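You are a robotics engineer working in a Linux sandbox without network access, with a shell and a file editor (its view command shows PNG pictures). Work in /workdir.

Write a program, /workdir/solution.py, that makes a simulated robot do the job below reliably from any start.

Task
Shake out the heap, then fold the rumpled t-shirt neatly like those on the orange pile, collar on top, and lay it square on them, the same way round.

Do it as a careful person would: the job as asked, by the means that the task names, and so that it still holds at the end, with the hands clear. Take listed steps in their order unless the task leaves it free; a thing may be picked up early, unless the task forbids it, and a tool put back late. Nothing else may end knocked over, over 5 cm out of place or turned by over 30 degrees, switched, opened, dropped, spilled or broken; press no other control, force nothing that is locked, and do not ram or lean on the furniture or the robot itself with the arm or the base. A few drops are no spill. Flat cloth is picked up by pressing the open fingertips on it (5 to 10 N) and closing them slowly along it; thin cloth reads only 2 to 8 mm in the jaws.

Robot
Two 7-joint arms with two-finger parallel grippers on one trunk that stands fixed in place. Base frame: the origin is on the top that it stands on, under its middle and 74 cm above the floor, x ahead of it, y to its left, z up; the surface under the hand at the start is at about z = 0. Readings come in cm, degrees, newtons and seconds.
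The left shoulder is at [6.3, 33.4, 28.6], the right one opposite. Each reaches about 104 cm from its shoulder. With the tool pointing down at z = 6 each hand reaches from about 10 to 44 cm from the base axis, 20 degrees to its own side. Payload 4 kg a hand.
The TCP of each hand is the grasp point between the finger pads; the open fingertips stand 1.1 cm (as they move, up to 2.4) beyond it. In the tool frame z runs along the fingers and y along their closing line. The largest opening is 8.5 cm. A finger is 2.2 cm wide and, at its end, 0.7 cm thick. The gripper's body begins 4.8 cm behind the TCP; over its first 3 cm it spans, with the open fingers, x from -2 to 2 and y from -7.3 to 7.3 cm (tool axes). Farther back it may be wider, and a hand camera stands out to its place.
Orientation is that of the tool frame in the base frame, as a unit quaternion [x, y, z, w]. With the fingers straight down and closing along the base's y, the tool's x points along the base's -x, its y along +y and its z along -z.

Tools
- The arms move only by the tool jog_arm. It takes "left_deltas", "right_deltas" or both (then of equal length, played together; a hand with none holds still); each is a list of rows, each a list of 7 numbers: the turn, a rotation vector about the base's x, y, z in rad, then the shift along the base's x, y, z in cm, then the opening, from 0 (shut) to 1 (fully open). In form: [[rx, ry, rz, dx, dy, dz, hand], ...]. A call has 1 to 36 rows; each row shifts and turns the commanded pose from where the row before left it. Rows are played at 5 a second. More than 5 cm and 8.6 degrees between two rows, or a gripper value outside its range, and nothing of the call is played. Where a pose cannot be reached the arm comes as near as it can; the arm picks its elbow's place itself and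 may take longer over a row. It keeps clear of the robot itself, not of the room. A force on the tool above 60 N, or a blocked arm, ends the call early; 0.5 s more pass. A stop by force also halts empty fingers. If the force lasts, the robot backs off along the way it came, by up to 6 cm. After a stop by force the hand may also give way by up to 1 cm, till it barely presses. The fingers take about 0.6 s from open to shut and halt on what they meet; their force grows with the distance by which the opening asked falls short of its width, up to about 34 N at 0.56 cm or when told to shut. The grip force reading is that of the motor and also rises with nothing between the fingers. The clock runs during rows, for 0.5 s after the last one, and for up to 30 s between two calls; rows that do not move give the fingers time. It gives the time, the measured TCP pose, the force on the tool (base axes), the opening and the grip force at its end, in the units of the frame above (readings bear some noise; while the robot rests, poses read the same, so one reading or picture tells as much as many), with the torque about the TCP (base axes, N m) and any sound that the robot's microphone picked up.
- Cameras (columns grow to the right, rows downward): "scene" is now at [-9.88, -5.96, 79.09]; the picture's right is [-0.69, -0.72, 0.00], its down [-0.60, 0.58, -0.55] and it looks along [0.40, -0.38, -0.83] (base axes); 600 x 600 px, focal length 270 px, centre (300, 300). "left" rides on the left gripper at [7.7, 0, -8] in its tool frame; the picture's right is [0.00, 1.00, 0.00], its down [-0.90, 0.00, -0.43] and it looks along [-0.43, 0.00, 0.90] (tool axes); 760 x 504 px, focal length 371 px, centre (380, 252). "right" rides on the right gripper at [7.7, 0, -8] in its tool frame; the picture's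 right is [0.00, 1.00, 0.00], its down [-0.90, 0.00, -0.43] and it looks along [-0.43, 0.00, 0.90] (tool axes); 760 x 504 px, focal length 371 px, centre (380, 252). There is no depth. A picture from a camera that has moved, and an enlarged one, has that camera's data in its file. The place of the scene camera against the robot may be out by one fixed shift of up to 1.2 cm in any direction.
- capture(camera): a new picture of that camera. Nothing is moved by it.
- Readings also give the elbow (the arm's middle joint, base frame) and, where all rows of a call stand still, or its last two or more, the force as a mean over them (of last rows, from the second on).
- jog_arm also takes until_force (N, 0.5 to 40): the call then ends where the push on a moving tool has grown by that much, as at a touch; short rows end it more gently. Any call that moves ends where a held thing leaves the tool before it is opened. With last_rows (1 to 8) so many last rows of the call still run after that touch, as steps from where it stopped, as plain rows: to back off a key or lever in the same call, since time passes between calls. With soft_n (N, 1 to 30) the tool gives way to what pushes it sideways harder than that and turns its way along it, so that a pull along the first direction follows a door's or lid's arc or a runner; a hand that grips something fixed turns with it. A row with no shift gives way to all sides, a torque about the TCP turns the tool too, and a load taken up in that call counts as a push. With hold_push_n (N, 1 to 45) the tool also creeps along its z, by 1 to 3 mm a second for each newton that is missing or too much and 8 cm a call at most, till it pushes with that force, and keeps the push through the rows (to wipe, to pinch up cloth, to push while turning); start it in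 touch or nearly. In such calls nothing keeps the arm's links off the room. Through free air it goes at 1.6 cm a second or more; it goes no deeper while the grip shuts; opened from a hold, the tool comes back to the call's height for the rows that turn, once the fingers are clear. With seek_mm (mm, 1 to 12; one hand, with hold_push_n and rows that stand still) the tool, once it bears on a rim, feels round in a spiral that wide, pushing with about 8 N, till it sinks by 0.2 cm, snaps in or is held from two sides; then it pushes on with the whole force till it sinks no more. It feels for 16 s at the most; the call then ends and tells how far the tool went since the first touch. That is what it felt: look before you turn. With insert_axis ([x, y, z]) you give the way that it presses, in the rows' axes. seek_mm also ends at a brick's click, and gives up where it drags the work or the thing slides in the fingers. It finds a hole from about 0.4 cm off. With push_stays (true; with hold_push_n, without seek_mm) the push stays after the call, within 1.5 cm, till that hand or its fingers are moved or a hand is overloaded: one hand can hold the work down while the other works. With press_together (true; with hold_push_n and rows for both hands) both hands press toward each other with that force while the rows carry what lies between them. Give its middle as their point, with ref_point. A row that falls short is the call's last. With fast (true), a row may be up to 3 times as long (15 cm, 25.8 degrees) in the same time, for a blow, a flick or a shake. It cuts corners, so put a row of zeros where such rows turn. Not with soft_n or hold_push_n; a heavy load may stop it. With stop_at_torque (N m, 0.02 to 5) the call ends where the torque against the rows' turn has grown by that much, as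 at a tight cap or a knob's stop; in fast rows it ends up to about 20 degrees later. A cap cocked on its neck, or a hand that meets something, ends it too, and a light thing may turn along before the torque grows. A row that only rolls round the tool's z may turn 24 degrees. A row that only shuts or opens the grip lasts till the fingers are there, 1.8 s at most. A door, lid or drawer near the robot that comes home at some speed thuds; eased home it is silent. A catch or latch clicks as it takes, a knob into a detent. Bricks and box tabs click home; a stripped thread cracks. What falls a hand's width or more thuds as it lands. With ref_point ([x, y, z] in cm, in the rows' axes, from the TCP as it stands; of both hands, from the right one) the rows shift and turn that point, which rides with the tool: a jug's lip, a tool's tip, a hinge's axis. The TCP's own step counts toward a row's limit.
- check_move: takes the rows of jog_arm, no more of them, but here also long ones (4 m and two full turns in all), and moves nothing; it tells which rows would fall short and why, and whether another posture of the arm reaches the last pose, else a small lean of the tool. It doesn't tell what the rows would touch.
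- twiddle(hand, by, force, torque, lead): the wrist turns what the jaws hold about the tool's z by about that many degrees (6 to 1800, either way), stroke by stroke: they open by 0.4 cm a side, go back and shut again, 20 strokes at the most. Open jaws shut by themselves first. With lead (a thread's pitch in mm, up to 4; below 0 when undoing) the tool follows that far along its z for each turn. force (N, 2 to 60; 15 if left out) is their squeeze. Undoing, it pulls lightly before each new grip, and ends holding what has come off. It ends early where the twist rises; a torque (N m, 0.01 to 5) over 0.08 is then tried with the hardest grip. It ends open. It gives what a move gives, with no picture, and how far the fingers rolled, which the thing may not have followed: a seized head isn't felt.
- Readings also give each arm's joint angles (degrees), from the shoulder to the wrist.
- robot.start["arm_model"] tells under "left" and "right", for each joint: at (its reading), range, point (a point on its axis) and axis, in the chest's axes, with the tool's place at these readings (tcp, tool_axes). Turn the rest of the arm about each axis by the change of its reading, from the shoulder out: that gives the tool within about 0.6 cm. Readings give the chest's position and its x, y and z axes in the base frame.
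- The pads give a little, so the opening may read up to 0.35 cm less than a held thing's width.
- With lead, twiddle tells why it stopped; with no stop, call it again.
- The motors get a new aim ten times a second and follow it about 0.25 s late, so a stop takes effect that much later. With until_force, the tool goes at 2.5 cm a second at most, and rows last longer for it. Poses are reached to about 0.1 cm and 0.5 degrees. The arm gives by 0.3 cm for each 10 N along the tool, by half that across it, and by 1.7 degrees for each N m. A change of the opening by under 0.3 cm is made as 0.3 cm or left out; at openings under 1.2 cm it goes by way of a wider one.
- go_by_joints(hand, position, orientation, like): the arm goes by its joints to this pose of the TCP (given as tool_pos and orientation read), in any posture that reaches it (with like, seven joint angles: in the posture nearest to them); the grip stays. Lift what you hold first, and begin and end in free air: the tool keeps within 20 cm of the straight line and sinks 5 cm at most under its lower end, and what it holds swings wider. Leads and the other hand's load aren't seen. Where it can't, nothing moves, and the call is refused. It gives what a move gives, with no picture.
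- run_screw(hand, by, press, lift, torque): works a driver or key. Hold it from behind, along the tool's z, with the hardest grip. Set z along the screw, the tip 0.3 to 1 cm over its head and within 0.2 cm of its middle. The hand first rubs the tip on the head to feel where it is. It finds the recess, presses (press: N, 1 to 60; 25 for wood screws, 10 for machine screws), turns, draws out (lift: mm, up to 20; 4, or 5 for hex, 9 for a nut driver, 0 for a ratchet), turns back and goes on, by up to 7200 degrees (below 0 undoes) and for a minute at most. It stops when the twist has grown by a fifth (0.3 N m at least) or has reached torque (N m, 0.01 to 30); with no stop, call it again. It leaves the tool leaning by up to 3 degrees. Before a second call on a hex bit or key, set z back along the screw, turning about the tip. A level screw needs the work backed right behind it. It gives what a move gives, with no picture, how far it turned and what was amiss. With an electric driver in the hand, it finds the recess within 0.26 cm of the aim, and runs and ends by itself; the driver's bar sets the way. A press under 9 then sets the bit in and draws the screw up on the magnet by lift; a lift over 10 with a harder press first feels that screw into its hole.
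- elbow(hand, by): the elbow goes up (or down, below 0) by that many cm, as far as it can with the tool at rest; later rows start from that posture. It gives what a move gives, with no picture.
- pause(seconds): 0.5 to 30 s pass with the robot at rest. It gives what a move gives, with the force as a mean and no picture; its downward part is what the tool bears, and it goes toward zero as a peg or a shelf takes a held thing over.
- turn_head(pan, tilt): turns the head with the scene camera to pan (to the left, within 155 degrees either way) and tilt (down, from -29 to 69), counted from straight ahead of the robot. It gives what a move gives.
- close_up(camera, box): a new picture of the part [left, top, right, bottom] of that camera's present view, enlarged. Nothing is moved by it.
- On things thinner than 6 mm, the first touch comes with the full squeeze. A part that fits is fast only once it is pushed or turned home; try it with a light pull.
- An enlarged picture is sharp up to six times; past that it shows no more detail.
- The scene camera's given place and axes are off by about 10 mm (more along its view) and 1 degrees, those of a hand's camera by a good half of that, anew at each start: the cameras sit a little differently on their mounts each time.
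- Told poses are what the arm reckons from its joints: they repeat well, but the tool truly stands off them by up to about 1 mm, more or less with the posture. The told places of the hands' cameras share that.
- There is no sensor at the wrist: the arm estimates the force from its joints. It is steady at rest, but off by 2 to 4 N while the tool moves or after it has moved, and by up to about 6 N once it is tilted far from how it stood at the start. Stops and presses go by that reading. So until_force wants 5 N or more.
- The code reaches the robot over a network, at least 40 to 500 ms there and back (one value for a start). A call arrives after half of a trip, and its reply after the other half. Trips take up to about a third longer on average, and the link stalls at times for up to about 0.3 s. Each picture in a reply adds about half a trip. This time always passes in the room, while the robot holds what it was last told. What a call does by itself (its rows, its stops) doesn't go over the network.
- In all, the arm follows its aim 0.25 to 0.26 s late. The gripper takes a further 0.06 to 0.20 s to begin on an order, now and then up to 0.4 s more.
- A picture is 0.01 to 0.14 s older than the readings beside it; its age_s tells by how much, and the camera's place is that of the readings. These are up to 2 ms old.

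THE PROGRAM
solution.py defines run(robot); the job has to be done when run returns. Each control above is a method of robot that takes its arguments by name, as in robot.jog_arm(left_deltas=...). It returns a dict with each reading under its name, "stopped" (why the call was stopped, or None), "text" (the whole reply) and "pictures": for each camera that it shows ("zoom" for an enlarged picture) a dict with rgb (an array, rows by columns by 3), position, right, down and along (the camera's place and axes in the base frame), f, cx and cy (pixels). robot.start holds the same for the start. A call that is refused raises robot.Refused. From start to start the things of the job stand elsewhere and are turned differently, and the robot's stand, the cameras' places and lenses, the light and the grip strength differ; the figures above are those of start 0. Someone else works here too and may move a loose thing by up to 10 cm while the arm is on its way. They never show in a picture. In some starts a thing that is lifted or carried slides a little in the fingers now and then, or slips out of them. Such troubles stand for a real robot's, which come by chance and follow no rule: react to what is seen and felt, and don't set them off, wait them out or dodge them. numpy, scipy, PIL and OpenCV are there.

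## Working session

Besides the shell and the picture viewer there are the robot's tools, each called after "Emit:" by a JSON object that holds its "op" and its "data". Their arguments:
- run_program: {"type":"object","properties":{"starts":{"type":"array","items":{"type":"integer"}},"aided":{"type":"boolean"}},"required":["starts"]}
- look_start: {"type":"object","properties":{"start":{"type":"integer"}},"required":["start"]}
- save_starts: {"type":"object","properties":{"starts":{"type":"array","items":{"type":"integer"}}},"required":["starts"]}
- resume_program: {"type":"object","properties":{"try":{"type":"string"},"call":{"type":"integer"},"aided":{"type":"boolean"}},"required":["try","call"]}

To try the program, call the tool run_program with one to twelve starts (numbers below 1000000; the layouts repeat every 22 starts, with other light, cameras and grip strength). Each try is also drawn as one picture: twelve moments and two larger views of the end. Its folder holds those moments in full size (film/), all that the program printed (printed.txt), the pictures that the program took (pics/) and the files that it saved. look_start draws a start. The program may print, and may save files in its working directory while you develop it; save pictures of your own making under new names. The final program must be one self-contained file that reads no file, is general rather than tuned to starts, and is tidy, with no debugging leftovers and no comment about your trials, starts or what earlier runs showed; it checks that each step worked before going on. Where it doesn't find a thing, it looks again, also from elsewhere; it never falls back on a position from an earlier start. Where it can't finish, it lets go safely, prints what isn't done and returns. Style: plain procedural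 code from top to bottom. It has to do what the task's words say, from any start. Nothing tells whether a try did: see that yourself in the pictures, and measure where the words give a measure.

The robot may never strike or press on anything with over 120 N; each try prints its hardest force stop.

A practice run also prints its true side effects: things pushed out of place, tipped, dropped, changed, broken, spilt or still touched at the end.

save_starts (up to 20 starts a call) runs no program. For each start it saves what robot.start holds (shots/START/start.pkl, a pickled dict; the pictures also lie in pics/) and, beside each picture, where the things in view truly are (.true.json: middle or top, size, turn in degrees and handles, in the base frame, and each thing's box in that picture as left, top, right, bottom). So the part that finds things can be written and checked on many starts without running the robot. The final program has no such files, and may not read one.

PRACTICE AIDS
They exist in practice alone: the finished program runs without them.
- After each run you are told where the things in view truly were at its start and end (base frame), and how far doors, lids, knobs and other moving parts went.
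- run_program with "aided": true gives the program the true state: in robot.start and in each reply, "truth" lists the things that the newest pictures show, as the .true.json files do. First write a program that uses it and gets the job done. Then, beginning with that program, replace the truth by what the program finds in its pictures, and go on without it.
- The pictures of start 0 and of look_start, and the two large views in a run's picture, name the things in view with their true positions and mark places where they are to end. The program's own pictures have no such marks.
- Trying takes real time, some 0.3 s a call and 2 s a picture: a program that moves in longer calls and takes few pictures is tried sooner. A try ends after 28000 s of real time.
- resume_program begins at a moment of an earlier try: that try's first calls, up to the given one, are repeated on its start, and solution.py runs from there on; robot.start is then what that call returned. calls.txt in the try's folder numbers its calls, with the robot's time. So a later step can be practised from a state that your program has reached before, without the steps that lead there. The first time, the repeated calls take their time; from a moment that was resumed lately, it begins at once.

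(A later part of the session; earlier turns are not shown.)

```bash
cd /workdir; cat src/75_shirt.py src/80_opening.py
```

```text
# ---------------------------------------------------------------- the shirt's shape
# In the shirt's own frame the hem lies along x and the collar toward y.

HALF_OUTLINE = np.array([[17.7, 0], [17.6, 29.6], [21, 27.6], [27, 36.3], [17.3, 43.8], [6, 47.2], [0, 45.8]])
OUTLINE = np.vstack([HALF_OUTLINE, HALF_OUTLINE[-2::-1] * [-1, 1]])
SIDE_CORNERS = HALF_OUTLINE[[0, 3]]  # the hem's corner and the sleeve's tip
SIDE_GRIPS = SIDE_CORNERS + [[-INSET, 2], [-INSET, 0]]
HALF_WIDTH, SHIRT_LENGTH = 10.6, 47.0  # with both sides folded
END_INSET = 2.4  # cm from the folded sides to where the hands hold an end
FOLD_INSET = 3.0  # and from the last fold


def area(mask):
    return mask.sum() * PIXEL ** 2


def signed_distance(mask):
    """How far (cm) each pixel lies outside the mask; below 0 inside."""
    return PIXEL * (distance_transform_edt(~mask) - distance_transform_edt(mask))


SHAPE = signed_distance(cv2.fillPoly(np.zeros((320, 320), np.uint8),
                                     [np.round((OUTLINE + [40, 16]) / PIXEL).astype(np.int32)], 1) > 0)


def off_shirt(points):
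    """How far points of the shirt's frame lie outside its outline."""
    return map_coordinates(SHAPE, np.moveaxis((points + [40, 16]) / PIXEL, -1, 0)[::-1], order=1, mode="nearest")


def read(view, image, xy):
    """The values of an image of the plan view's size at the points."""
    return map_coordinates(image.astype(float), np.moveaxis((xy - view.xy[0, 0]) / PIXEL, -1, 0)[::-1], order=1, mode="nearest")


def shirt_view(view):
    """The plan view with the pile taken out of it, and with the shirt's patch and the seen part of its rim."""
    eye = view.pic["position"]
    on_top = eye[:2] + (view.xy - eye[:2]) * (eye[2] - known.pile_top) / (eye[2] - view.z)
    view.seen &= np.minimum(pile_distance(view.xy), pile_distance(on_top)) > 1.2
    cloth = view.cloth & view.seen & (np.minimum(*wall_distances(view.xy)) > -8)
    view.shirt = [*blobs(cv2.morphologyEx(cloth.astype(np.uint8), cv2.MORPH_CLOSE, disc(0.8)), 60), cloth & False][0]
    view.bare = view.seen & ~view.shirt
    view.rim = view.xy[view.shirt & (signed_distance(view.bare) < 1.5 * PIXEL)]
    return view


def beyond_fold(points, fold):
    """How far points lie beyond a fold, which is [heading, distance from the shirt's middle]."""
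    return (points - [0, 25]) @ unit(fold[0]) - fold[1]


def folded_over(points, fold):
    return points - 2 * np.maximum(beyond_fold(points, fold), 0)[..., None] * unit(fold[0])


def off_layers(points, fold):
    """How far points lie outside each of the two layers of the folded shirt."""
    beyond = beyond_fold(points, fold)
    return np.maximum([off_shirt(points), off_shirt(points - 2 * beyond[..., None] * unit(fold[0]))], beyond)


def radii(points, middle):
    """How far the points reach from the middle in each of 72 directions."""
    out = np.zeros(72)
    np.maximum.at(out, np.round(angle(points - middle) / 5).astype(int) % 72, length(points - middle))
    return out


def fit_sheet(view):
    """(misfit in cm, frame, fold) of the once folded shirt that matches the patch best."""
    grid, edge = square((0, 25), 80, 1.0).reshape(-1, 2), between(np.vstack([OUTLINE, OUTLINE[:1]]), 6)
    middle = view.xy[view.shirt].mean(0)
    turned = np.array([np.roll(radii(view.xy[view.shirt], middle), -k) for k in range(72)])
    guesses = []
    for fold in [(heading, distance) for heading in range(0, 360, 10) for distance in range(0, 22, 3)]:
        body = grid[off_layers(grid, fold).min(0) < 0]
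        errors = abs(turned - radii(body, body.mean(0))).mean(1)
        frame = np.array([*middle, 5.0 * errors.argmin()])
        guesses.append((errors.min(), *placed(-body.mean(0, keepdims=True), frame)[0], frame[2], *fold))
    to_bare, to_cloth, rim = signed_distance(view.bare), signed_distance(view.shirt), view.rim[::4]

    def misfit(x):
        model = placed(folded_over(edge, x[3:]), x[:3])
        uncovered = np.clip(read(view, to_cloth, model), 0, np.maximum(2 - 4 * read(view, to_bare, model), 0))
        return np.r_[off_layers(within(rim, x[:3]), x[3:]).min(0) / len(rim) ** 0.5, uncovered / len(edge) ** 0.5]

    best = min((least_squares(misfit, guess[1:], loss="soft_l1", f_scale=0.1, x_scale=[1, 1, 2, 3, 1], max_nfev=20)
                for guess in sorted(guesses)[:14]), key=lambda fit: length(fit.fun))
    return length(best.fun), best.x[:3], best.x[3:]


def outermost(view, guess, way, radius):
    """The point of the shirt's rim near the guess that lies farthest that way; the guess itself where the rim is hidden."""
    near = view.rim[length(view.rim - guess) < radius]
    return near[np.argmax(near @ way)] if view.seen[length(view.xy - guess) < 2.5].all() and len(near) else guess


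def side_grips(view, hem, sleeve, outward):
    """[(grips, outward heading)] for the side whose hem corner and sleeve tip lie about there; [] if they are not free."""
    along = normed(sleeve - hem)
    hem = outermost(view, outermost(view, hem, 0.6 * outward - along, 5) + 2 * along, outward, 1.2)
    edges = np.array([hem, outermost(view, sleeve, outward + 0.4 * along, 5)])
    free = pile_distance(edges).min() > 2 and view.shirt[length(view.xy - edges[1] + outward) < 2].any()
    return [(edges - INSET * outward, angle(outward))] if free else []


def fitted_sides(view):
    """The grips for each side whose hem corner and sleeve lie free, if the shirt lies flat or folded once."""
    misfit, frame, fold = fit_sheet(view)
    log('sheet',round(misfit,2),fold,'area',area(view.shirt))
    dbg(view,'sheet',view.shirt,lines=[placed(folded_over(between(np.vstack([OUTLINE,OUTLINE[:1]]),10),fold),frame)])
    sides = []
    for side in (1, -1) if misfit < 1.25 else ():
        beyond = beyond_fold(SIDE_CORNERS * [side, 1], fold)
        layer = int(beyond.sum() > 0)
        corners, grips = (folded_over(points * [side, 1], fold) for points in (SIDE_CORNERS, SIDE_GRIPS))
        if ((abs(beyond) < 5) | ((off_layers(grips, fold)[1 - layer] > 1.5) & ((beyond > 0) == layer))).all():
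            hem, sleeve = placed(corners, frame)
            sides += side_grips(view, hem, sleeve, unit(angle(sleeve - hem) + 90 * side * (2 * layer - 1)))
    return sides


def likely_side(view, ends):
    """The grips for the side from the tip of a spread shirt to the first of its held ends that is a side's length away."""
    tip = view.rim[np.argmax(abs((view.rim - ends[0]) @ unit(angle(ends[1] - ends[0]) + 90)))]
    for end, other in (ends, ends[::-1]):
        hem = outermost(view, end, normed(end - other), 7)
        outward = unit(angle(tip - hem) + 90)
        outward *= np.sign(outward @ (hem - other))
        armpit = read(view, signed_distance(view.shirt), between([hem, tip], 20)[8:]).max()
        if 30 < length(tip - hem) < 45 and armpit > 1.2:
            return side_grips(view, hem, tip, outward)
    return []


def facing_side(hem, sleeve):
    """1 if the print faces to the right of the line from the hem's corner to the sleeve that the shirt hangs by, else -1."""
    along = normed(SIDE_GRIPS[1] - SIDE_GRIPS[0])
    chest = within(square((0, 33), 28), np.array([*SIDE_GRIPS[0], angle(along)]))
    points = hem + chest[..., :1] * normed(sleeve - hem) - chest[..., 1:] * UP
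    view = view_of(scene_picture(points[::110, ::110].reshape(-1, 3)), points)
    closed = solid(cv2.morphologyEx(view.cloth.astype(np.uint8), cv2.MORPH_CLOSE, disc(0.8)) > 0)
    log('front: cloth',area(closed),'seen',area(view.seen),'print',area(printed(view,closed))); keep('front',view.rgb); _pickle.dump((view,hem,sleeve,DEV.shirt),open(f'front_{DEV.n:03d}.pkl','wb'))
    if area(closed) < 250:
        raise Failed("the shirt does not hang open")
    camera_on_right = unit(angle(sleeve - hem) - 90) @ (known.scene["position"] - hem)[:2] > 0
    return 1 if camera_on_right == (area(printed(view, closed)) > 4) else -1


def crease_frame(view, frame, side):
    """The frame, moved and turned so that the shirt's straight edge lies at x = side * HALF_WIDTH; None if none is seen."""
    for band in (6, 3):
        rim = within(view.rim, frame) - [side * HALF_WIDTH, 0]
        rim = rim[(abs(rim[:, 0]) < band) & (abs(rim[:, 1] - 22.5) < 19)][::3]
        if len(rim) < 20 or np.ptp(rim[:, 1]) < 18:
            return None
        slope, offset = theilslopes(rim[:, 0], rim[:, 1], method="joint")[:2]
        frame = np.array([*placed([[offset, 0]], frame)[0], frame[2] - np.degrees(np.arctan(slope))])
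    return frame


def reach_along(points, xs):
    """How far the points reach along y at each of the xs."""
    return np.array([points[abs(points[:, 0] - x) < 1.2, 1].max(initial=-99) for x in xs])


def from_hem(view, frame):
    """The frame, moved along its y to the shirt's hem, and the shirt's points in it."""
    points = within(view.xy[view.shirt], frame)
    hem = -np.median(reach_along(points * [1, -1], np.arange(-6, 7, 2)))
    return np.array([*placed([[0, hem]], frame)[0], frame[2]]), points - [0, hem]


def open_side(view, frame, side):
    """The frame of the once folded shirt, in it the grips of its open side, and whether it lies neatly and face down."""
    log('FRAME z',frame)
    crease = crease_frame(view, frame, side)
    planned=frame
    frame, points = from_hem(view, frame if crease is None else crease)
    dbg(view,'z',view.shirt,lines=[placed(ONCE_FOLDED*[side,1],frame)])
    rim = within(view.rim, frame) * [-side, 1]
    corner = rim[np.argmax(rim @ [0.6, -0.8])]
    hem = rim[np.argmax(rim[:, 0] - 3 * abs(rim[:, 1] - corner[1] - 2))]
    sleeve = rim[np.argmax(rim @ [0.96, 0.28] - 3 * np.maximum(hem[1] + 24 - rim[:, 1], 0))]
    neat = (crease is not None and 12.2 < hem[0] < 21.5 and abs(hem[1] - 2) < 4 and 24.3 < sleeve[0] < 30.5
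            and reach_along(points, (-7, -4, 4, 7)).min() > 43 and area(printed(view, view.shirt)) < 4)
    log('! open',crease is not None,within(frame[:2],planned),wrap(frame[2]-planned[2]).round(),hem,sleeve,reach_along(points, (-7, -4, 4, 7)).min(),area(printed(view, view.shirt)),neat)
    return frame, (np.array([hem, sleeve]) - [INSET, 0]) * [-side, 1], neat


def measure_strip(view, frame):
    """The frame of the shirt with both sides folded (its hem at y = 0), its length, and the grips at its shoulders."""
    log('FRAME strip',frame); dbg(view,'strip',view.shirt,lines=[placed(STRIP,frame)])
    edges = [crease_frame(view, frame, side) for side in (1, -1)]
    edges = [frame if edge is None else edge for edge in edges]
    ends = np.array([placed([[side * HALF_WIDTH, 0], [side * HALF_WIDTH, 45]], edge) for side, edge in zip((1, -1), edges)])
    frame, points = from_hem(view, np.array([*ends[:, 0].mean(0), angle(ends[:, 1].mean(0) - ends[:, 0].mean(0)) - 90]))
    xs = (length(ends[0, 1] - ends[1, 1]) / 2 - END_INSET) * np.array([1, -1])
    width, size, shoulders = np.ptp(points[:, 0]), points[:, 1].max(), reach_along(points, xs)
    log('! strip',length(ends[0]-ends[1]),'wide',round(width,1),'len',round(size,1),'shoulders',shoulders)
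    if abs(width - 2 * HALF_WIDTH) > 3 or abs(size - SHIRT_LENGTH) > 3 or size - shoulders.min() > 4.5:
        raise Untidy("the sides are not folded neatly")
    return frame, size, np.c_[xs, shoulders - INSET]


def measure_packet(view, frame):
    """The frame of the wholly folded shirt, which like the pile's has x toward the collar, its length and its fold's grips."""
    log('FRAME packet',frame); dbg(view,'packet',view.shirt)
    if area(view.shirt) < 300:
        raise Untidy("the folded shirt was not seen")
    box, _, fill = box_of(view, view.shirt)
    box[2] = frame[2] + wrap(4 * (box[2] - frame[2])) / 4
    points = within(view.xy[view.shirt], box)
    size, (likeness, front) = np.ptp(points, axis=0), find_face(view.pic, view.z, known.pile_face, box)
    log('! packet',size,round(100*fill),round(100*likeness),within(front[:2],box),front[2]-box[2])
    if (abs(size - known.pile_size - 0.8) > 2.6).any() or fill < 0.84 or likeness < 0.6 or abs(within(front, box)[1]) > 2.8:
        raise Untidy("the shirt is not folded like those on the pile")
    ys = (size[1] / 2 - END_INSET) * np.array([1, -1])
    return box, size[0], np.c_[FOLD_INSET - reach_along(points[:, ::-1] * [1, -1], ys), ys]


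# ---------------------------------------------------------------- shaking the shirt out
# Spread between a corner of its hem (at +x) and the far sleeve, the shirt lies as a sheet that is folded once.

SHEET = np.array([[29, -1], [15, 21], [19, 27], [10, 33], [-14, 24], [-23, 13], [-28, -1]])
SHEET_TIP = SHEET[3]
SHEET_GRIPS = np.array([[24.5, 0], [8, 29]])  # at the hem's corner and the sleeve of its free side


def find_shirt():
    """A plan view of the shirt on the table, looking first where it was last put."""
    size = 84
    for look in (watch, watch, watch, look_down, watch):
        view = look(known.shirt, size, 0.5)
        follow_pile(view.pic, 2.5)
        view = shirt_view(view)
        expected, known.shirt = known.shirt, view.xy[view.shirt].mean(0) if view.shirt.any() else known.shirt
        if view.shirt.any() and size == 84 and length(known.shirt - expected) < 14:
            dbg(view,'shirt',view.shirt); log('shirt area',area(view.shirt))
            return view
        size = 84 if view.shirt.any() else 170
    known.shirt, known.held = known.pile[:2], None
    raise Untidy("the shirt was not seen on the table")


def take_heap(heap, floor):
    """Take the top of the heap in the hand that reaches it best, deeper each time that the fingers shut on nothing."""
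    hand = min(HANDS, key=lambda h: reach_cost(h, at([heap] * 2, [5, 40])).sum() + 0.02 * length(heap - known.shoulder[h][:2]))
    path = plan_strokes({hand: at([heap] * 3, [floor, 20, 40])}, 0, 90)[1][hand]
    pose = changed(path[0], opening=4.5)
    approach({hand: changed(path, 5 * UP)}, {hand: changed(pose, (9 - floor) * UP)})
    for z in () if floor else (6.5, 3):
        play({hand: [changed(pose, z * UP), changed(pose, z * UP, 0)]})
        if holds(hand):
            return hand
    pinch({hand: path}, pose[3] + 90)
    return hand


def take_corner(hand, view, corner, hidden=0.0):
    """Pinch a corner of the shirt; hidden is how much bare table (cm) a high corner may cover in the view."""
    points = view.xy[view.shirt]
    outward = normed(corner - points[length(points - corner) < 5].mean(0))
    pinch(plan_strokes({hand: at([corner - (INSET + hidden) * outward] * 3, [0, 15, 30])}, angle(outward), 30)[1], angle(outward))


def take_far_corner(view, best_hand):
    """Pinch a corner that stands out, far from where the shirt was last held; best_hand does if it can. Gives the hand."""
    middle, rim = view.xy[view.shirt].mean(0), view.rim
    corners = rim[np.unique(np.argmax(rim @ unit(np.arange(0, 360, 15)).T, 0))]
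    grips = at(corners - INSET * normed(corners - middle), 0)
    bluntness = np.array([area(view.shirt & (length(view.xy - corner) < 8)) for corner in corners])
    costs = 0.2 * bluntness - length(corners[:, None] - known.held).min(1) + np.random.default_rng().normal(0, 1, len(corners))
    hand, corner = np.unravel_index(np.argmin([costs + 0.5 * reach_cost(h, grips) + 8 * (h != best_hand) for h in HANDS]),
                                    (2, len(corners)))
    dbg(view,'apex',view.shirt,[corners[corner],*known.held])
    sight = normed(middle - view.pic["position"][:2])
    hidden = 3.5 * max(normed(corners[corner] - middle) @ sight, 0) if area(view.shirt) < 850 else 0
    take_corner(HANDS[hand], view, corners[corner], hidden)
    return HANDS[hand]


def trail(hand, high, low, tail):
    """Lift the shirt high and shake it, then draw it down and along so that its lowest tip lies on the table."""
    run, now, other = high - low, fingertips(hand), OTHER[hand]
    own = np.array([[0, 0, high], [run / 2, 0, (high + low) / 2], [run, 0, low]])

    def reach(frames):
        points = {hand: placed(own, frames), other: placed([[run - tail, 0, 0]] * 3, frames)}
        return (pair_cost(*(points[h][:, 2:] for h in HANDS)) + reach_cost(hand, points[hand]).max(1)
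                + 0.02 * length(frames[:, :2] - now[:2]))

    frame = best_frames([[-3, -5], [run + 4, -8], [run + 4, 8], [-3, 5]], reach)[0][1]
    own, known.shirt = placed(own, frame), placed([[run / 2, 0]], frame)[0]
    log('trail frame',frame)
    points = np.vstack([between([now, at(now + 0.3 * (own[0] - now), max(now[2], 0.6 * high)), own[0]], 2), own[1:]])
    path = plan_strokes({hand: np.vstack([now, points])}, slack=120)[1][hand]
    make_way(hand, path)
    follow({hand: path[1:2]})
    ready_elbows({hand: path[2:]})
    follow({hand: path[2:5]})
    shake([hand])
    follow({hand: path[5:]})
    return placed([[run - tail, 0]], frame)[0]


def take_tip(hand, tip):
    """Pinch the tip of the tail that trails from the other hand, looking for it anew if that fails."""
    holder = fingertips(OTHER[hand])[:2]
    for tries_left in (2, 1, 0):
        view = shirt_view(look_down(tip, 70, 0.5, [hand], 46 - 4 * tries_left))
        if view.shirt.any():
            points = view.xy[view.shirt]
            tip = points[np.argmax(points @ normed(tip - holder))]
            dbg(view,'tip',view.shirt,[tip,holder]); log('tip',tip)
            try:
                return take_corner(hand, view, tip)
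            except Missed:
                pass
    raise Failed("the shirt's tip was not caught")


def by_hand(pair, first_hand):
    return dict(zip((first_hand, OTHER[first_hand]), pair))


def in_hands(pair, first_hand, frames):
    """Each hand's path of the pair, placed in the frames."""
    return by_hand([placed(points, frames) for points in pair], first_hand)


def rough_cost(pair, first_hand, frames):
    return pair_cost(**in_hands(pair, first_hand, frames))


def spread_points(span, swing, drop=35):
    """The hem's and the sleeve's paths that lay down the hanging sheet, which at first is swung round its lowest tip."""
    y, z = np.array([(drop + 2.5, drop + 4), (drop + 2, drop - 1), (drop / 2 + 2, drop / 2 + 2.5), (1.5, 6), (0, 1)]).T
    tips, along = np.c_[0 * y + SHEET_TIP[0], y], unit(swing * y / y[0])
    return np.array([at(tips + (end - SHEET_TIP[0]) * along, z) for end in (span / 2, -span / 2)])


@remembered
def spread_places():
    """(cost, frame, mirror, swing, hem's hand) of the best places for spreading the shirt and taking its free side."""
    places = []
    for side, hand, swing in product((1, -1), HANDS, (0, 22)):
        mirror = np.array([SIGNS[hand], side, 1])
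        laying, grips = spread_points(53, swing)[:, [4, 2, 0]] * mirror, SHEET_GRIPS * mirror[:2]
        taking = joined(at(grips, 0), at(grips, 15))

        def taking_costs(frames):
            return [rough_cost(taking, h, frames) + hold_cost(h) for h in HANDS]

        def reach(frames):
            tips = placed(SHEET_TIP * [[1, side], [-1, side]], frames)
            cramped = np.maximum(7 - pile_distance(tips), 0) ** 2 @ [1, 0.15][::SIGNS[hand]]
            return rough_cost(laying, hand, frames) + np.minimum(*taking_costs(frames)) + cramped + 0.2 * swing

        for cost, frame in best_frames(SHEET * mirror[:2], reach, 3):
            taker, outward = HANDS[np.argmin(taking_costs(frame))], angle(mirror[:2] * [31, 18])
            cost += pinch_cost(taking, taker, frame, outward, 30) - rough_cost(taking, taker, frame)
            cost += pinch_cost(laying, hand, frame, 90 - 90 * SIGNS[hand], 90) - rough_cost(laying, hand, frame)
            places.append((cost, frame, mirror, swing, hand))
    places = sorted(places, key=lambda place: place[0])
    log('places spread',[(round(c),f.round().tolist(),m[1],s,h) for c,f,m,s,h in places[:5]])
    return places[:4]


def spread(tip_hand):
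    """Stretch the shirt between the two hands, shake it out and lay it down. Its lowest tip is mostly a hem's corner."""
    starts = {h: fingertips(h) for h in HANDS}

    def plans():
        for rough, frame, mirror, swing, hand in spread_places():
            points = np.hstack([spread_points(39, swing)[:, :1], spread_points(53, swing)]) * mirror
            cost, paths = plan_carry(starts, in_hands(points, hand, frame), slack=90)
            log('spread',rough,frame,mirror,cost,swing,hand,tip_hand)
            yield rough + 0.5 * cost + 25 * (hand != tip_hand), paths, placed(mirror[None, :2] * [0, 15], frame)[0]

    _, paths, known.shirt = cheapest(plans(), spread_places()[0][0] + 25)
    ready_elbows(paths)
    paths = carry(paths)
    apart = paths["left"][1:, :3] - paths["right"][1:, :3]
    wider = normed(at(apart, 0)) * (stretch(58) - 53) / 2
    paths = {h: changed(paths[h][1:], sign * wider) for h, sign in SIGNS.items()}
    follow({h: [path[0]] * 2 for h, path in paths.items()})
    shake(HANDS, 2)
    snap('hang')
    follow({h: path[1:] for h, path in paths.items()}, 4.0)
    known.held, known.fold = np.array([fingertips(h)[:2] for h in (tip_hand, OTHER[tip_hand])]), None
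    release(HANDS, 3 * normed(apart[-1, :2]) * [[1], [-1]])


def shake_out(hand):
    """With the shirt in one hand: find its lowest corner for the other hand, and spread it between them."""
    take_tip(OTHER[hand], trail(hand, 60, 26, 31))
    spread(OTHER[hand])


def lay_down(hand, high):
    """Shake what the hand holds and lay it on the free table at length."""
    trail(hand, high, 4, 0)
    known.held, known.fold = fingertips(hand)[None, :2], None
    release([hand])


def loosen():
    """Pick up the heap, or the shirt from where it was put on the pile, shake it and lay it down."""
    on_pile = pile_distance(known.shirt) < -5
    if on_pile:
        known.held = known.shirt[None]
    else:
        find_shirt()
    lay_down(take_heap(known.shirt, known.pile_top * on_pile), 42)


def let_go():
    """Let down what the hands hold, on the free table, and open them."""
    holding = [h for h in HANDS if holds(h) and fingertips(h)[2] > 9][:1]
    try:
        release([h for h in HANDS if not known.pose[h][6] and h not in holding])
        for hand in holding:
            lay_down(hand, max(fingertips(hand)[2], 36))
    except Failed as why:
        print(f"Letting go where the hands are: {why}.")
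    release([h for h in HANDS if not known.pose[h][6]])
```

```bash
cd /workdir; cat src/85_folding.py src/99_run.py
```

```text
# ---------------------------------------------------------------- the folds and their places
# The shirt is folded face down: one side, then the other, then the shoulders onto the hem. It goes to the pile by
# that last fold. A pair of paths has the hem's before the sleeve's, or that toward the shirt's +x before the other.

SIDE_SPAN = length(SIDE_GRIPS[1] - SIDE_GRIPS[0])
SHOULDER_GRIPS = np.array([[HALF_WIDTH - END_INSET, 42.5], [END_INSET - HALF_WIDTH, 42.5]])
STRIP = np.array([[HALF_WIDTH, 0], [HALF_WIDTH, SHIRT_LENGTH], [-HALF_WIDTH, SHIRT_LENGTH], [-HALF_WIDTH, 0]])
ONCE_FOLDED = np.vstack([STRIP[:2], HALF_OUTLINE[-2::-1] * [-1, 1]])
SLANT = 0.12


def joined(*parts):
    """One pair of paths from pairs of points and pairs of paths."""
    return np.concatenate([np.reshape(part, (2, -1, 3)) for part in parts], 1)


def over(starts, creases, height):
    """The paths on which held cloth goes from the starts to their mirror images beyond the creases."""
    out = (starts - creases)[:, None]
    rise = length(out) * [0.55, 0.72, 0.52, 0] + [1.5, 1.5, 1.5, height]
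    return at(creases[:, None] + out * np.array([[0.65], [0], [-0.65], [-1]]), rise)


def first_fold_points(side, tight, span=SIDE_SPAN):
    """The paths that lay down the shirt which hangs by one side, and fold that side over along side * x.

    Unless room is tight, they draw the shirt on a little, which smooths it.
    """
    crease = np.array([[-31.5, 43], [-31, 38.5], [-22, 32], [-7.5, 19], [0.3, 9.3]] + [[HALF_WIDTH, 1.5]] * 4)
    flap = np.array([[0, 1]] * 4 + [[0.45, 0.89], [0.87, 0.5], [0, 0.8], [-0.7, 0.55], [-1, 0]])
    if tight:
        crease[:4, 0] += [3.5, 3.5, 2.5, 1]
        flap[5] = [0.3, 0.95]
    behind, pair = HALF_WIDTH - crease[:, 0], []
    for x, y in SIDE_GRIPS:
        across, up = (crease + (x - HALF_WIDTH + 0.6) * flap).T
        pair.append(np.c_[side * across, y + SLANT * behind, up + SLANT * (20 - y) * np.minimum(behind / 15, 1)])
    middle = np.mean(pair, 0)
    return middle + normed(pair - middle) * (span - np.linspace(0, 1.5, len(flap)))[:, None] / 2


def open_grips(side):
    """Where the open side is held, when the other one is folded along side * x."""
    return SIDE_GRIPS * [-side, 1]


def second_fold_points(side, grips):
    """The paths that fold the open side over: with the collar in the middle, and a little farther at the springy hem."""
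    at_sleeve = np.clip(HALF_WIDTH + 2 * (abs(grips[1, 0]) - SIDE_GRIPS[1, 0]), 9.8, 11.4)
    at_hem = np.clip(abs(grips[0, 0]) + INSET - 5.8, 7.2, 8.8)
    start, end = np.array([[at_hem, 3], [at_sleeve, 36]]) * [-side, 1]
    along = normed(end - start)
    return joined(at(grips, 0), over(grips, start + ((grips - start) @ along)[:, None] * along, 1.8))


def halving_points(grips=SHOULDER_GRIPS, size=SHIRT_LENGTH):
    """The paths that fold the shoulders onto the hem."""
    return joined(at(grips, 0), over(grips, np.c_[grips[:, 0], [size / 2 - 0.5] * 2], 2.5))


def stacking_points(ys=SHOULDER_GRIPS[:, 0], size=SHIRT_LENGTH / 2 + 1):
    """The paths, in the pile's frame, that lay the folded shirt on it, collar first, as it hangs by its last fold."""
    end, drop = size / 2 - 0.2, size - FOLD_INSET + 0.2
    way = (-1, drop + 4), (-1, drop + 1.2), (1.5, drop - 2.5), (0.57 * drop, 0.52 * drop), (0.86 * drop, 5), (drop, 2)
    return np.array([[[end - back, y, known.pile_top + z] for back, z in way] for y in ys])


def pinch_cost(pair, first_hand, frame, outward, slack):
    """The planned cost of a pair of paths in the frame, which start with a pinch."""
    return plan_strokes(in_hands(pair, first_hand, frame), frame[2] + outward, slack)[0]


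@remembered
def stackers():
    """The hands that take the folded shirt to the pile, first that for its +x side; just one if the other cannot reach it."""
    cost, hand = min((pinch_cost(stacking_points()[:, [1, 3, -1]], hand, known.pile, 0, 0), hand) for hand in HANDS)
    if cost < 300:
        return hand, OTHER[hand]
    return min(HANDS, key=lambda h: length(known.pile[:2] - known.shoulder[h][:2])),


def plan_stacking(frame, size, grips):
    """(cost, paths) to take the folded shirt, which lies in the frame with x toward its collar, to the pile."""
    turns = [None]
    if len(stackers()) == 1:
        grips, turn = grips.mean(0, keepdims=True), wrap(known.pile[2] - frame[2])
        turns = [turn, turn - 360 * np.sign(turn)]
    starts = by_hand(placed(at(grips, 0), frame), stackers()[0])
    ends = in_hands(stacking_points(grips[:, 1], size), stackers()[0], known.pile)
    return cheapest((plan_carry(starts, ends, frame[2] + 180, 15, turn) for turn in turns), 45)


def halved(frame, size=SHIRT_LENGTH):
    """The frame of the folded shirt, with x toward the collar, that comes from a strip in the frame."""
    return np.array([*placed([[0, size / 4]], frame)[0], frame[2] - 90])


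def searched_places(side, hem_hand, next_hand, tight):
    """(cost, frame) of the best places for the first fold, and for all that follows or for next_hand to take the other hem."""
    outline, fold = ONCE_FOLDED * [side, 1], SHOULDER_GRIPS * [1, 0.5]
    landing = (between(HALF_OUTLINE[:4], 4) + [0.5 if tight else 4, 1]) * [-side, 1]  # where the open side first touches the table
    steps = [(first_fold_points(side, tight)[:, [-1, 5, 3, 1]], [hem_hand], 0, 0)]
    if next_hand:
        steps += [(joined(at(open_grips(side), 0), at(open_grips(side), 5)), [next_hand], 90 + 90 * side, 30)]
    else:
        astray = np.array([[-1.2 * side, -1.2], [-1.2 * side, 0]])  # the shirt does not land exactly where it is meant to
        steps += [(second_fold_points(side, open_grips(side))[:, [0, 2, -1]] + at(astray, 0)[:, None], HANDS, 90 + 90 * side, 30),
                  (halving_points(SHOULDER_GRIPS + [0, 2])[:, [0, 2, -1]], HANDS, 90, 45),
                  (joined(at(fold, 0), at(fold, 12)), HANDS if len(stackers()) == 1 else stackers()[:1], 90, 15)]

    def cramped(frames):
        corners = placed(np.vstack([SIDE_CORNERS * [-side, 1], SHOULDER_GRIPS + [0, 2]]), frames)
        from_pile = pile_distance(placed(landing, frames)).min(-1)
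        return (np.maximum(4 - table_room(corners), 0) ** 2).sum(-1) + 3 * np.maximum(2 - from_pile, 0) ** 2

    def reach(frames):
        costs = [np.min([rough_cost(pair, hand, frames) for hand in hands], 0) for pair, hands, *_ in steps]
        return 0.3 * costs[0] + sum(costs[1:]) + cramped(frames)

    def planned(frame):
        arms = np.array([pinch_cost(pair, min(hands, key=lambda hand: rough_cost(pair, hand, frame)), frame, *how)
                         for pair, hands, *how in steps])
        return 0.6 * arms.sum() + np.maximum(arms[1:] - 50, 0).sum() + cramped(frame) + crowding_cost(placed(covered(outline), frame), 4)

    places = sorted(((planned(frame), frame) for _, frame in best_frames(outline, reach, 6 if next_hand else 12, 4, 5)),
                    key=lambda place: place[0])[:4]
    count = 1 if next_hand else 2
    places[:count] = [refined(planned, *place, outline.mean(0)) for place in places[:count]]
    if not next_hand:
        grips = np.c_[[FOLD_INSET - SHIRT_LENGTH / 4] * 2, SHOULDER_GRIPS[:, 0]]
        stacking = np.array([plan_stacking(halved(frame), SHIRT_LENGTH / 2, grips)[0] for _, frame in places])
        log('places stacking',stacking)
        places = sorted(((cost + 0.3 * more, frame) for (cost, frame), more in zip(places, stacking)), key=lambda place: place[0])
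    log('places',side,hem_hand,next_hand,tight,[(round(c),f.round().tolist()) for c,f in places])
    return places


@remembered
def first_fold_places(side, hem_hand, next_hand=None):
    """(cost, frame, whether room is tight) of the best places for the first fold."""
    places = [(cost, frame, False) for cost, frame in searched_places(side, hem_hand, next_hand, False)]
    if places[0][0] > 200:
        places += [(cost + 70, frame, True) for cost, frame in searched_places(side, hem_hand, next_hand, True)]
    return sorted(places, key=lambda place: place[0])[:4]


def laying_options(side, hem_hand):
    """(cost, frame, tight, way, whether folding goes on) for laying down the shirt that hangs by that side.

    Where the room does not let the folding go on, it is laid so that its other side can be taken.
    """
    best = {(s, h): first_fold_places(s, h)[0][0] for s in (1, -1) for h in HANDS}
    next_hand = min(best, key=best.get)[1]
    changing = 25 + min(best[-side, next_hand], min(best.values()) + 80)
    options = [(*place, side, True) for place in first_fold_places(side, hem_hand)]
    if options[0][0] > changing:
        options += [(cost + changing, frame, tight, way, False) for way in (1, -1)
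                    for cost, frame, tight in first_fold_places(way, hem_hand, next_hand)]
    return sorted(options, key=lambda option: option[0])[:4]


def hold_cost(hem_hand):
    """What it adds to the cost of folding, if the hem is taken in this hand rather than in the other one."""
    costs = {h: np.mean([laying_options(side, h)[0][0] for side in (1, -1)]) for h in HANDS}
    return 0.6 * (costs[hem_hand] - min(costs.values()))


def showing_points(hem_hand, near):
    """Points from which the shirt hangs by one side, with its face or its back toward the scene camera."""
    points = np.c_[[0, 0], SIDE_GRIPS[:, 1] - 19, SIDE_GRIPS[:, 0] + 31][:, None]

    def reach(frames):
        sight = frames[:, :2] - known.scene["position"][:2]
        return (rough_cost(points, hem_hand, frames) + 20 * (1 - abs((normed(sight) * unit(frames[:, 2])).sum(1)))
                + 0.1 * abs(length(sight) - 50) + 0.03 * length(frames[:, :2] - near))

    return in_hands(points, hem_hand, best_frames([[-4, -20], [4, -20], [4, 26], [-4, 26]], reach)[0][1])


# ---------------------------------------------------------------- folding

def take_side(sides):
    """Hang the shirt by the hem's corner and the sleeve of one of the sides. Gives the hem's hand, or None if it cannot."""
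    extra = {h: hold_cost(h) for h in HANDS}
    options = [(pair_cost(**by_hand(at(grips, 0)[:, None], h)), by_hand(at(grips, 0), h), outward, h)
               for grips, outward in sides for h in HANDS]

    def plans():
        for rough, starts, outward, hand in sorted(options, key=lambda option: option[0] + extra[option[3]]):
            if rough < 130:
                cost, paths = plan_carry(starts, showing_points(hand, starts[hand][:2]), outward, 30)
                if path_clearance({h: opened(path[[0, 0]], outward) for h, path in paths.items()}) > 0.3:
                    yield cost + extra[hand], paths, outward, hand

    plan = cheapest(plans(), 60)
    log('take side',[round(o[0]) for o in options],plan[0])
    if plan[0] > 150:
        return None
    _, paths, outward, hem_hand = plan
    pinch(paths, outward)
    carry(paths)
    return hem_hand


def fold_first_side(hem_hand, span):
    """Lay the hanging shirt down and fold the held side over. True if it is then meant to lie ready for the next fold."""
    span = min(span - 1, SIDE_SPAN + 1.5)
    apart = fingertips("left") - fingertips("right")
    follow({h: [changed(known.pose[h], sign * (span - length(apart)) / 2 * normed(apart))] for h, sign in SIGNS.items()})
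    shake(HANDS, 1)
    settle(HANDS)
    starts = {h: fingertips(h) for h in HANDS}
    side = facing_side(starts[hem_hand], starts[OTHER[hem_hand]])

    def plans():
        for rough, frame, tight, way, last in laying_options(side, hem_hand):
            cost, paths = plan_carry(starts, in_hands(first_fold_points(way, tight, span), hem_hand, frame), slack=30)
            log('  option',round(rough),round(cost),frame,tight,way,last)
            yield rough + 0.5 * cost + max(cost - 200, 0), paths, frame, way, last

    cost, paths, frame, way, last = cheapest(plans(), laying_options(side, hem_hand)[0][0] + 25)
    log('first fold',way,hem_hand,round(cost),frame,'span',span,'side',side,last)
    known.shirt = placed([[-5 * way, 23]], frame)[0]
    paths = carry(paths)
    settle(HANDS)
    snap('zhang')
    follow({h: path[1:6] for h, path in paths.items()}, 3.5)
    follow({h: path[6:] for h, path in paths.items()}, 2.5)
    known.held, known.fold = fingertips(hem_hand)[None, :2], (frame, way)
    release(HANDS, -3.5 * way * unit(frame[2]))
    return last


def fold_over(points, frame, outward, slack, thickness):
    """Pinch the shirt's edge at the start of a pair of paths in the frame, fold it over and let go."""
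    hands = sorted(HANDS, key=lambda hand: rough_cost(points, hand, frame))
    cost, paths = cheapest((plan_strokes(in_hands(points, hand, frame), outward, slack) for hand in hands), 25)
    log('! fold',round(cost))
    pinch(paths, outward, thickness)
    known.held, known.fold = frame[None, :2], None
    follow({h: path[1:] for h, path in paths.items()}, 2.7)
    release(HANDS, -3.5 * unit(outward))


def fold_second_side(frame, side):
    """Fold the open side over, so that the strip is as wide as the pile. Gives the strip's frame."""
    frame, grips, neat = open_side(find_shirt(), frame, side)
    if not neat:
        raise Untidy("the first fold is not neat")
    fold_over(second_fold_points(side, grips), frame, frame[2] + 90 + 90 * side, 30, 0.1)
    known.shirt = placed([[0, 23]], frame)[0]
    return frame


def fold_in_half(frame):
    """Fold the strip's shoulders onto its hem. Gives the frame of the folded shirt, with x toward the collar."""
    frame, size, grips = measure_strip(find_shirt(), frame)
    fold_over(halving_points(grips, size), frame, frame[2] + 90, 45, 0.3)
    known.shirt = halved(frame, size)[:2]
    return halved(frame, size)


def lay_on_pile(frame):
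    """Lift the folded shirt by its last fold and lay it on the pile. Gives the face that it had on the table."""
    if not follow_pile(look_down(known.pile, 44, known.pile_top).pic):
        raise Untidy("the pile's top does not lie free")
    view = shirt_view(look_down(frame, 50, 1.0))
    frame, size, grips = measure_packet(view, frame)
    cost, paths = plan_stacking(frame, size, grips)
    log('! move',round(cost))
    pinch(paths, frame[2] + 180, 0.5)
    paths = carry(paths, 3.5)
    settle(paths)
    snap('over',26)
    follow({h: path[1:] for h, path in paths.items()}, 2.5)
    snap('down',22)
    known.shirt, known.held = known.pile[:2], None
    release(paths, -3.5 * unit(known.pile[2]))
    return face(view.pic, view.z, frame)


def check_stack(own_face):
    """Look whether the shirt has kept its shape and lies square on the pile, with nothing hanging over."""
    view = look_down(known.pile, 50, known.pile_top + 1)
    likeness, frame = find_face(view.pic, view.z, own_face, known.pile)
    eye, cloth = view.pic["position"], view.xy[[*blobs(view.cloth), view.seen][0]]
    beyond = np.min([pile_distance(eye[:2] + (cloth - eye[:2]) * (eye[2] - z) / (eye[2] - view.z))
                     for z in (0, view.z / 2, view.z + 1)], 0).max()
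    off = within(frame, known.pile)
    dbg(view,'endclose',lines=[placed(np.array([[1,1],[1,-1],[-1,-1],[-1,1]])*known.pile_size/2,known.pile)]); log('FRAME endclose',known.pile)
    log('! done',round(100*likeness),off,frame[2]-known.pile[2],'beyond',round(beyond,1)); log('TRUTH',DEV.truth)
    if likeness < 0.75 or abs(off).max() > 2 or abs(frame[2] - known.pile[2]) > 7 or beyond > 2.6:
        raise Untidy("the shirt does not lie neatly and square on the pile")


# ---------------------------------------------------------------- the job

TIME_LIMIT = 1200  # seconds, after which the shirt is not shaken out anew


def retried(step, *arguments):
    """Do a step, and again with a new look if the hands lost the cloth or found no way."""
    for _ in range(2):
        try:
            return step(*arguments)
        except Untidy:
            raise
        except Failed as why:
            print(f"Trying again: {why}.")
            log('FAILED',why,[f.name for f in _tb.extract_tb(_sys.exc_info()[2])][1:])
            let_go()
    return step(*arguments)


def free_sides(view):
    """The grips for the sides by which the shirt can be hung, going by its outline and by how it was laid down."""
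    sides = fitted_sides(view)
    if not sides and known.fold:
        frame, grips, _ = open_side(view, *known.fold)
        if abs(length(grips[1] - grips[0]) - SIDE_SPAN) < 5:
            outward = unit(frame[2] + 90 + 90 * known.fold[1])
            sides = side_grips(view, *placed(grips, frame) + INSET * outward, outward)
    if not sides and len(known.held) == 2:
        sides = likely_side(view, known.held)
        log('! guess',len(sides))
    return sides


def hang_by_side():
    """Shake the shirt out until one side lies free, and hang it by that. Gives the hem's hand and the hands' span."""
    for _ in range(10):
        dev_gate()
        if known.held is None:
            loosen()
        view = find_shirt()
        hem_hand = area(view.shirt) > 700 and take_side(free_sides(view))
        if not hem_hand:
            shake_out(take_far_corner(view, OTHER[spread_places()[0][-1]]))
            continue
        span = stretch(48)
        if span < 32:
            raise Failed("the hands do not hold one side of the shirt")
        if span < 45:
            return hem_hand, span
        spread(hem_hand)
    raise Failed("the shirt did not come open")


def fold_and_stack():
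    for _ in range(4):
        if fold_first_side(*retried(hang_by_side)):
            break
    frame = retried(fold_second_side, *known.fold)
    frame = retried(fold_in_half, frame)
    own_face = retried(lay_on_pile, frame)
    retried(check_stack, own_face)


def run(robot):
    begin(robot)
    try:
        pics = survey()
        map_reach()
        find_pile_and_heap(pics)
    except Failed as why:
        print(f"Not done: {why}.")
        return
    known.held = known.fold = None
    for _ in range(25):
        try:
            fold_and_stack()
            print("The shirt lies folded on the pile.")
            log('! SUCCESS')
            if not dev_again(): return
        except Failed as why:
            print(f"Starting over: {why}.")
            log('FAILED',why,[f.name for f in _tb.extract_tb(_sys.exc_info()[2])][1:])
            let_go()
        if known.reading["time"] > TIME_LIMIT:
            break
    print("Not done: the shirt does not lie neatly folded on the pile.")
```

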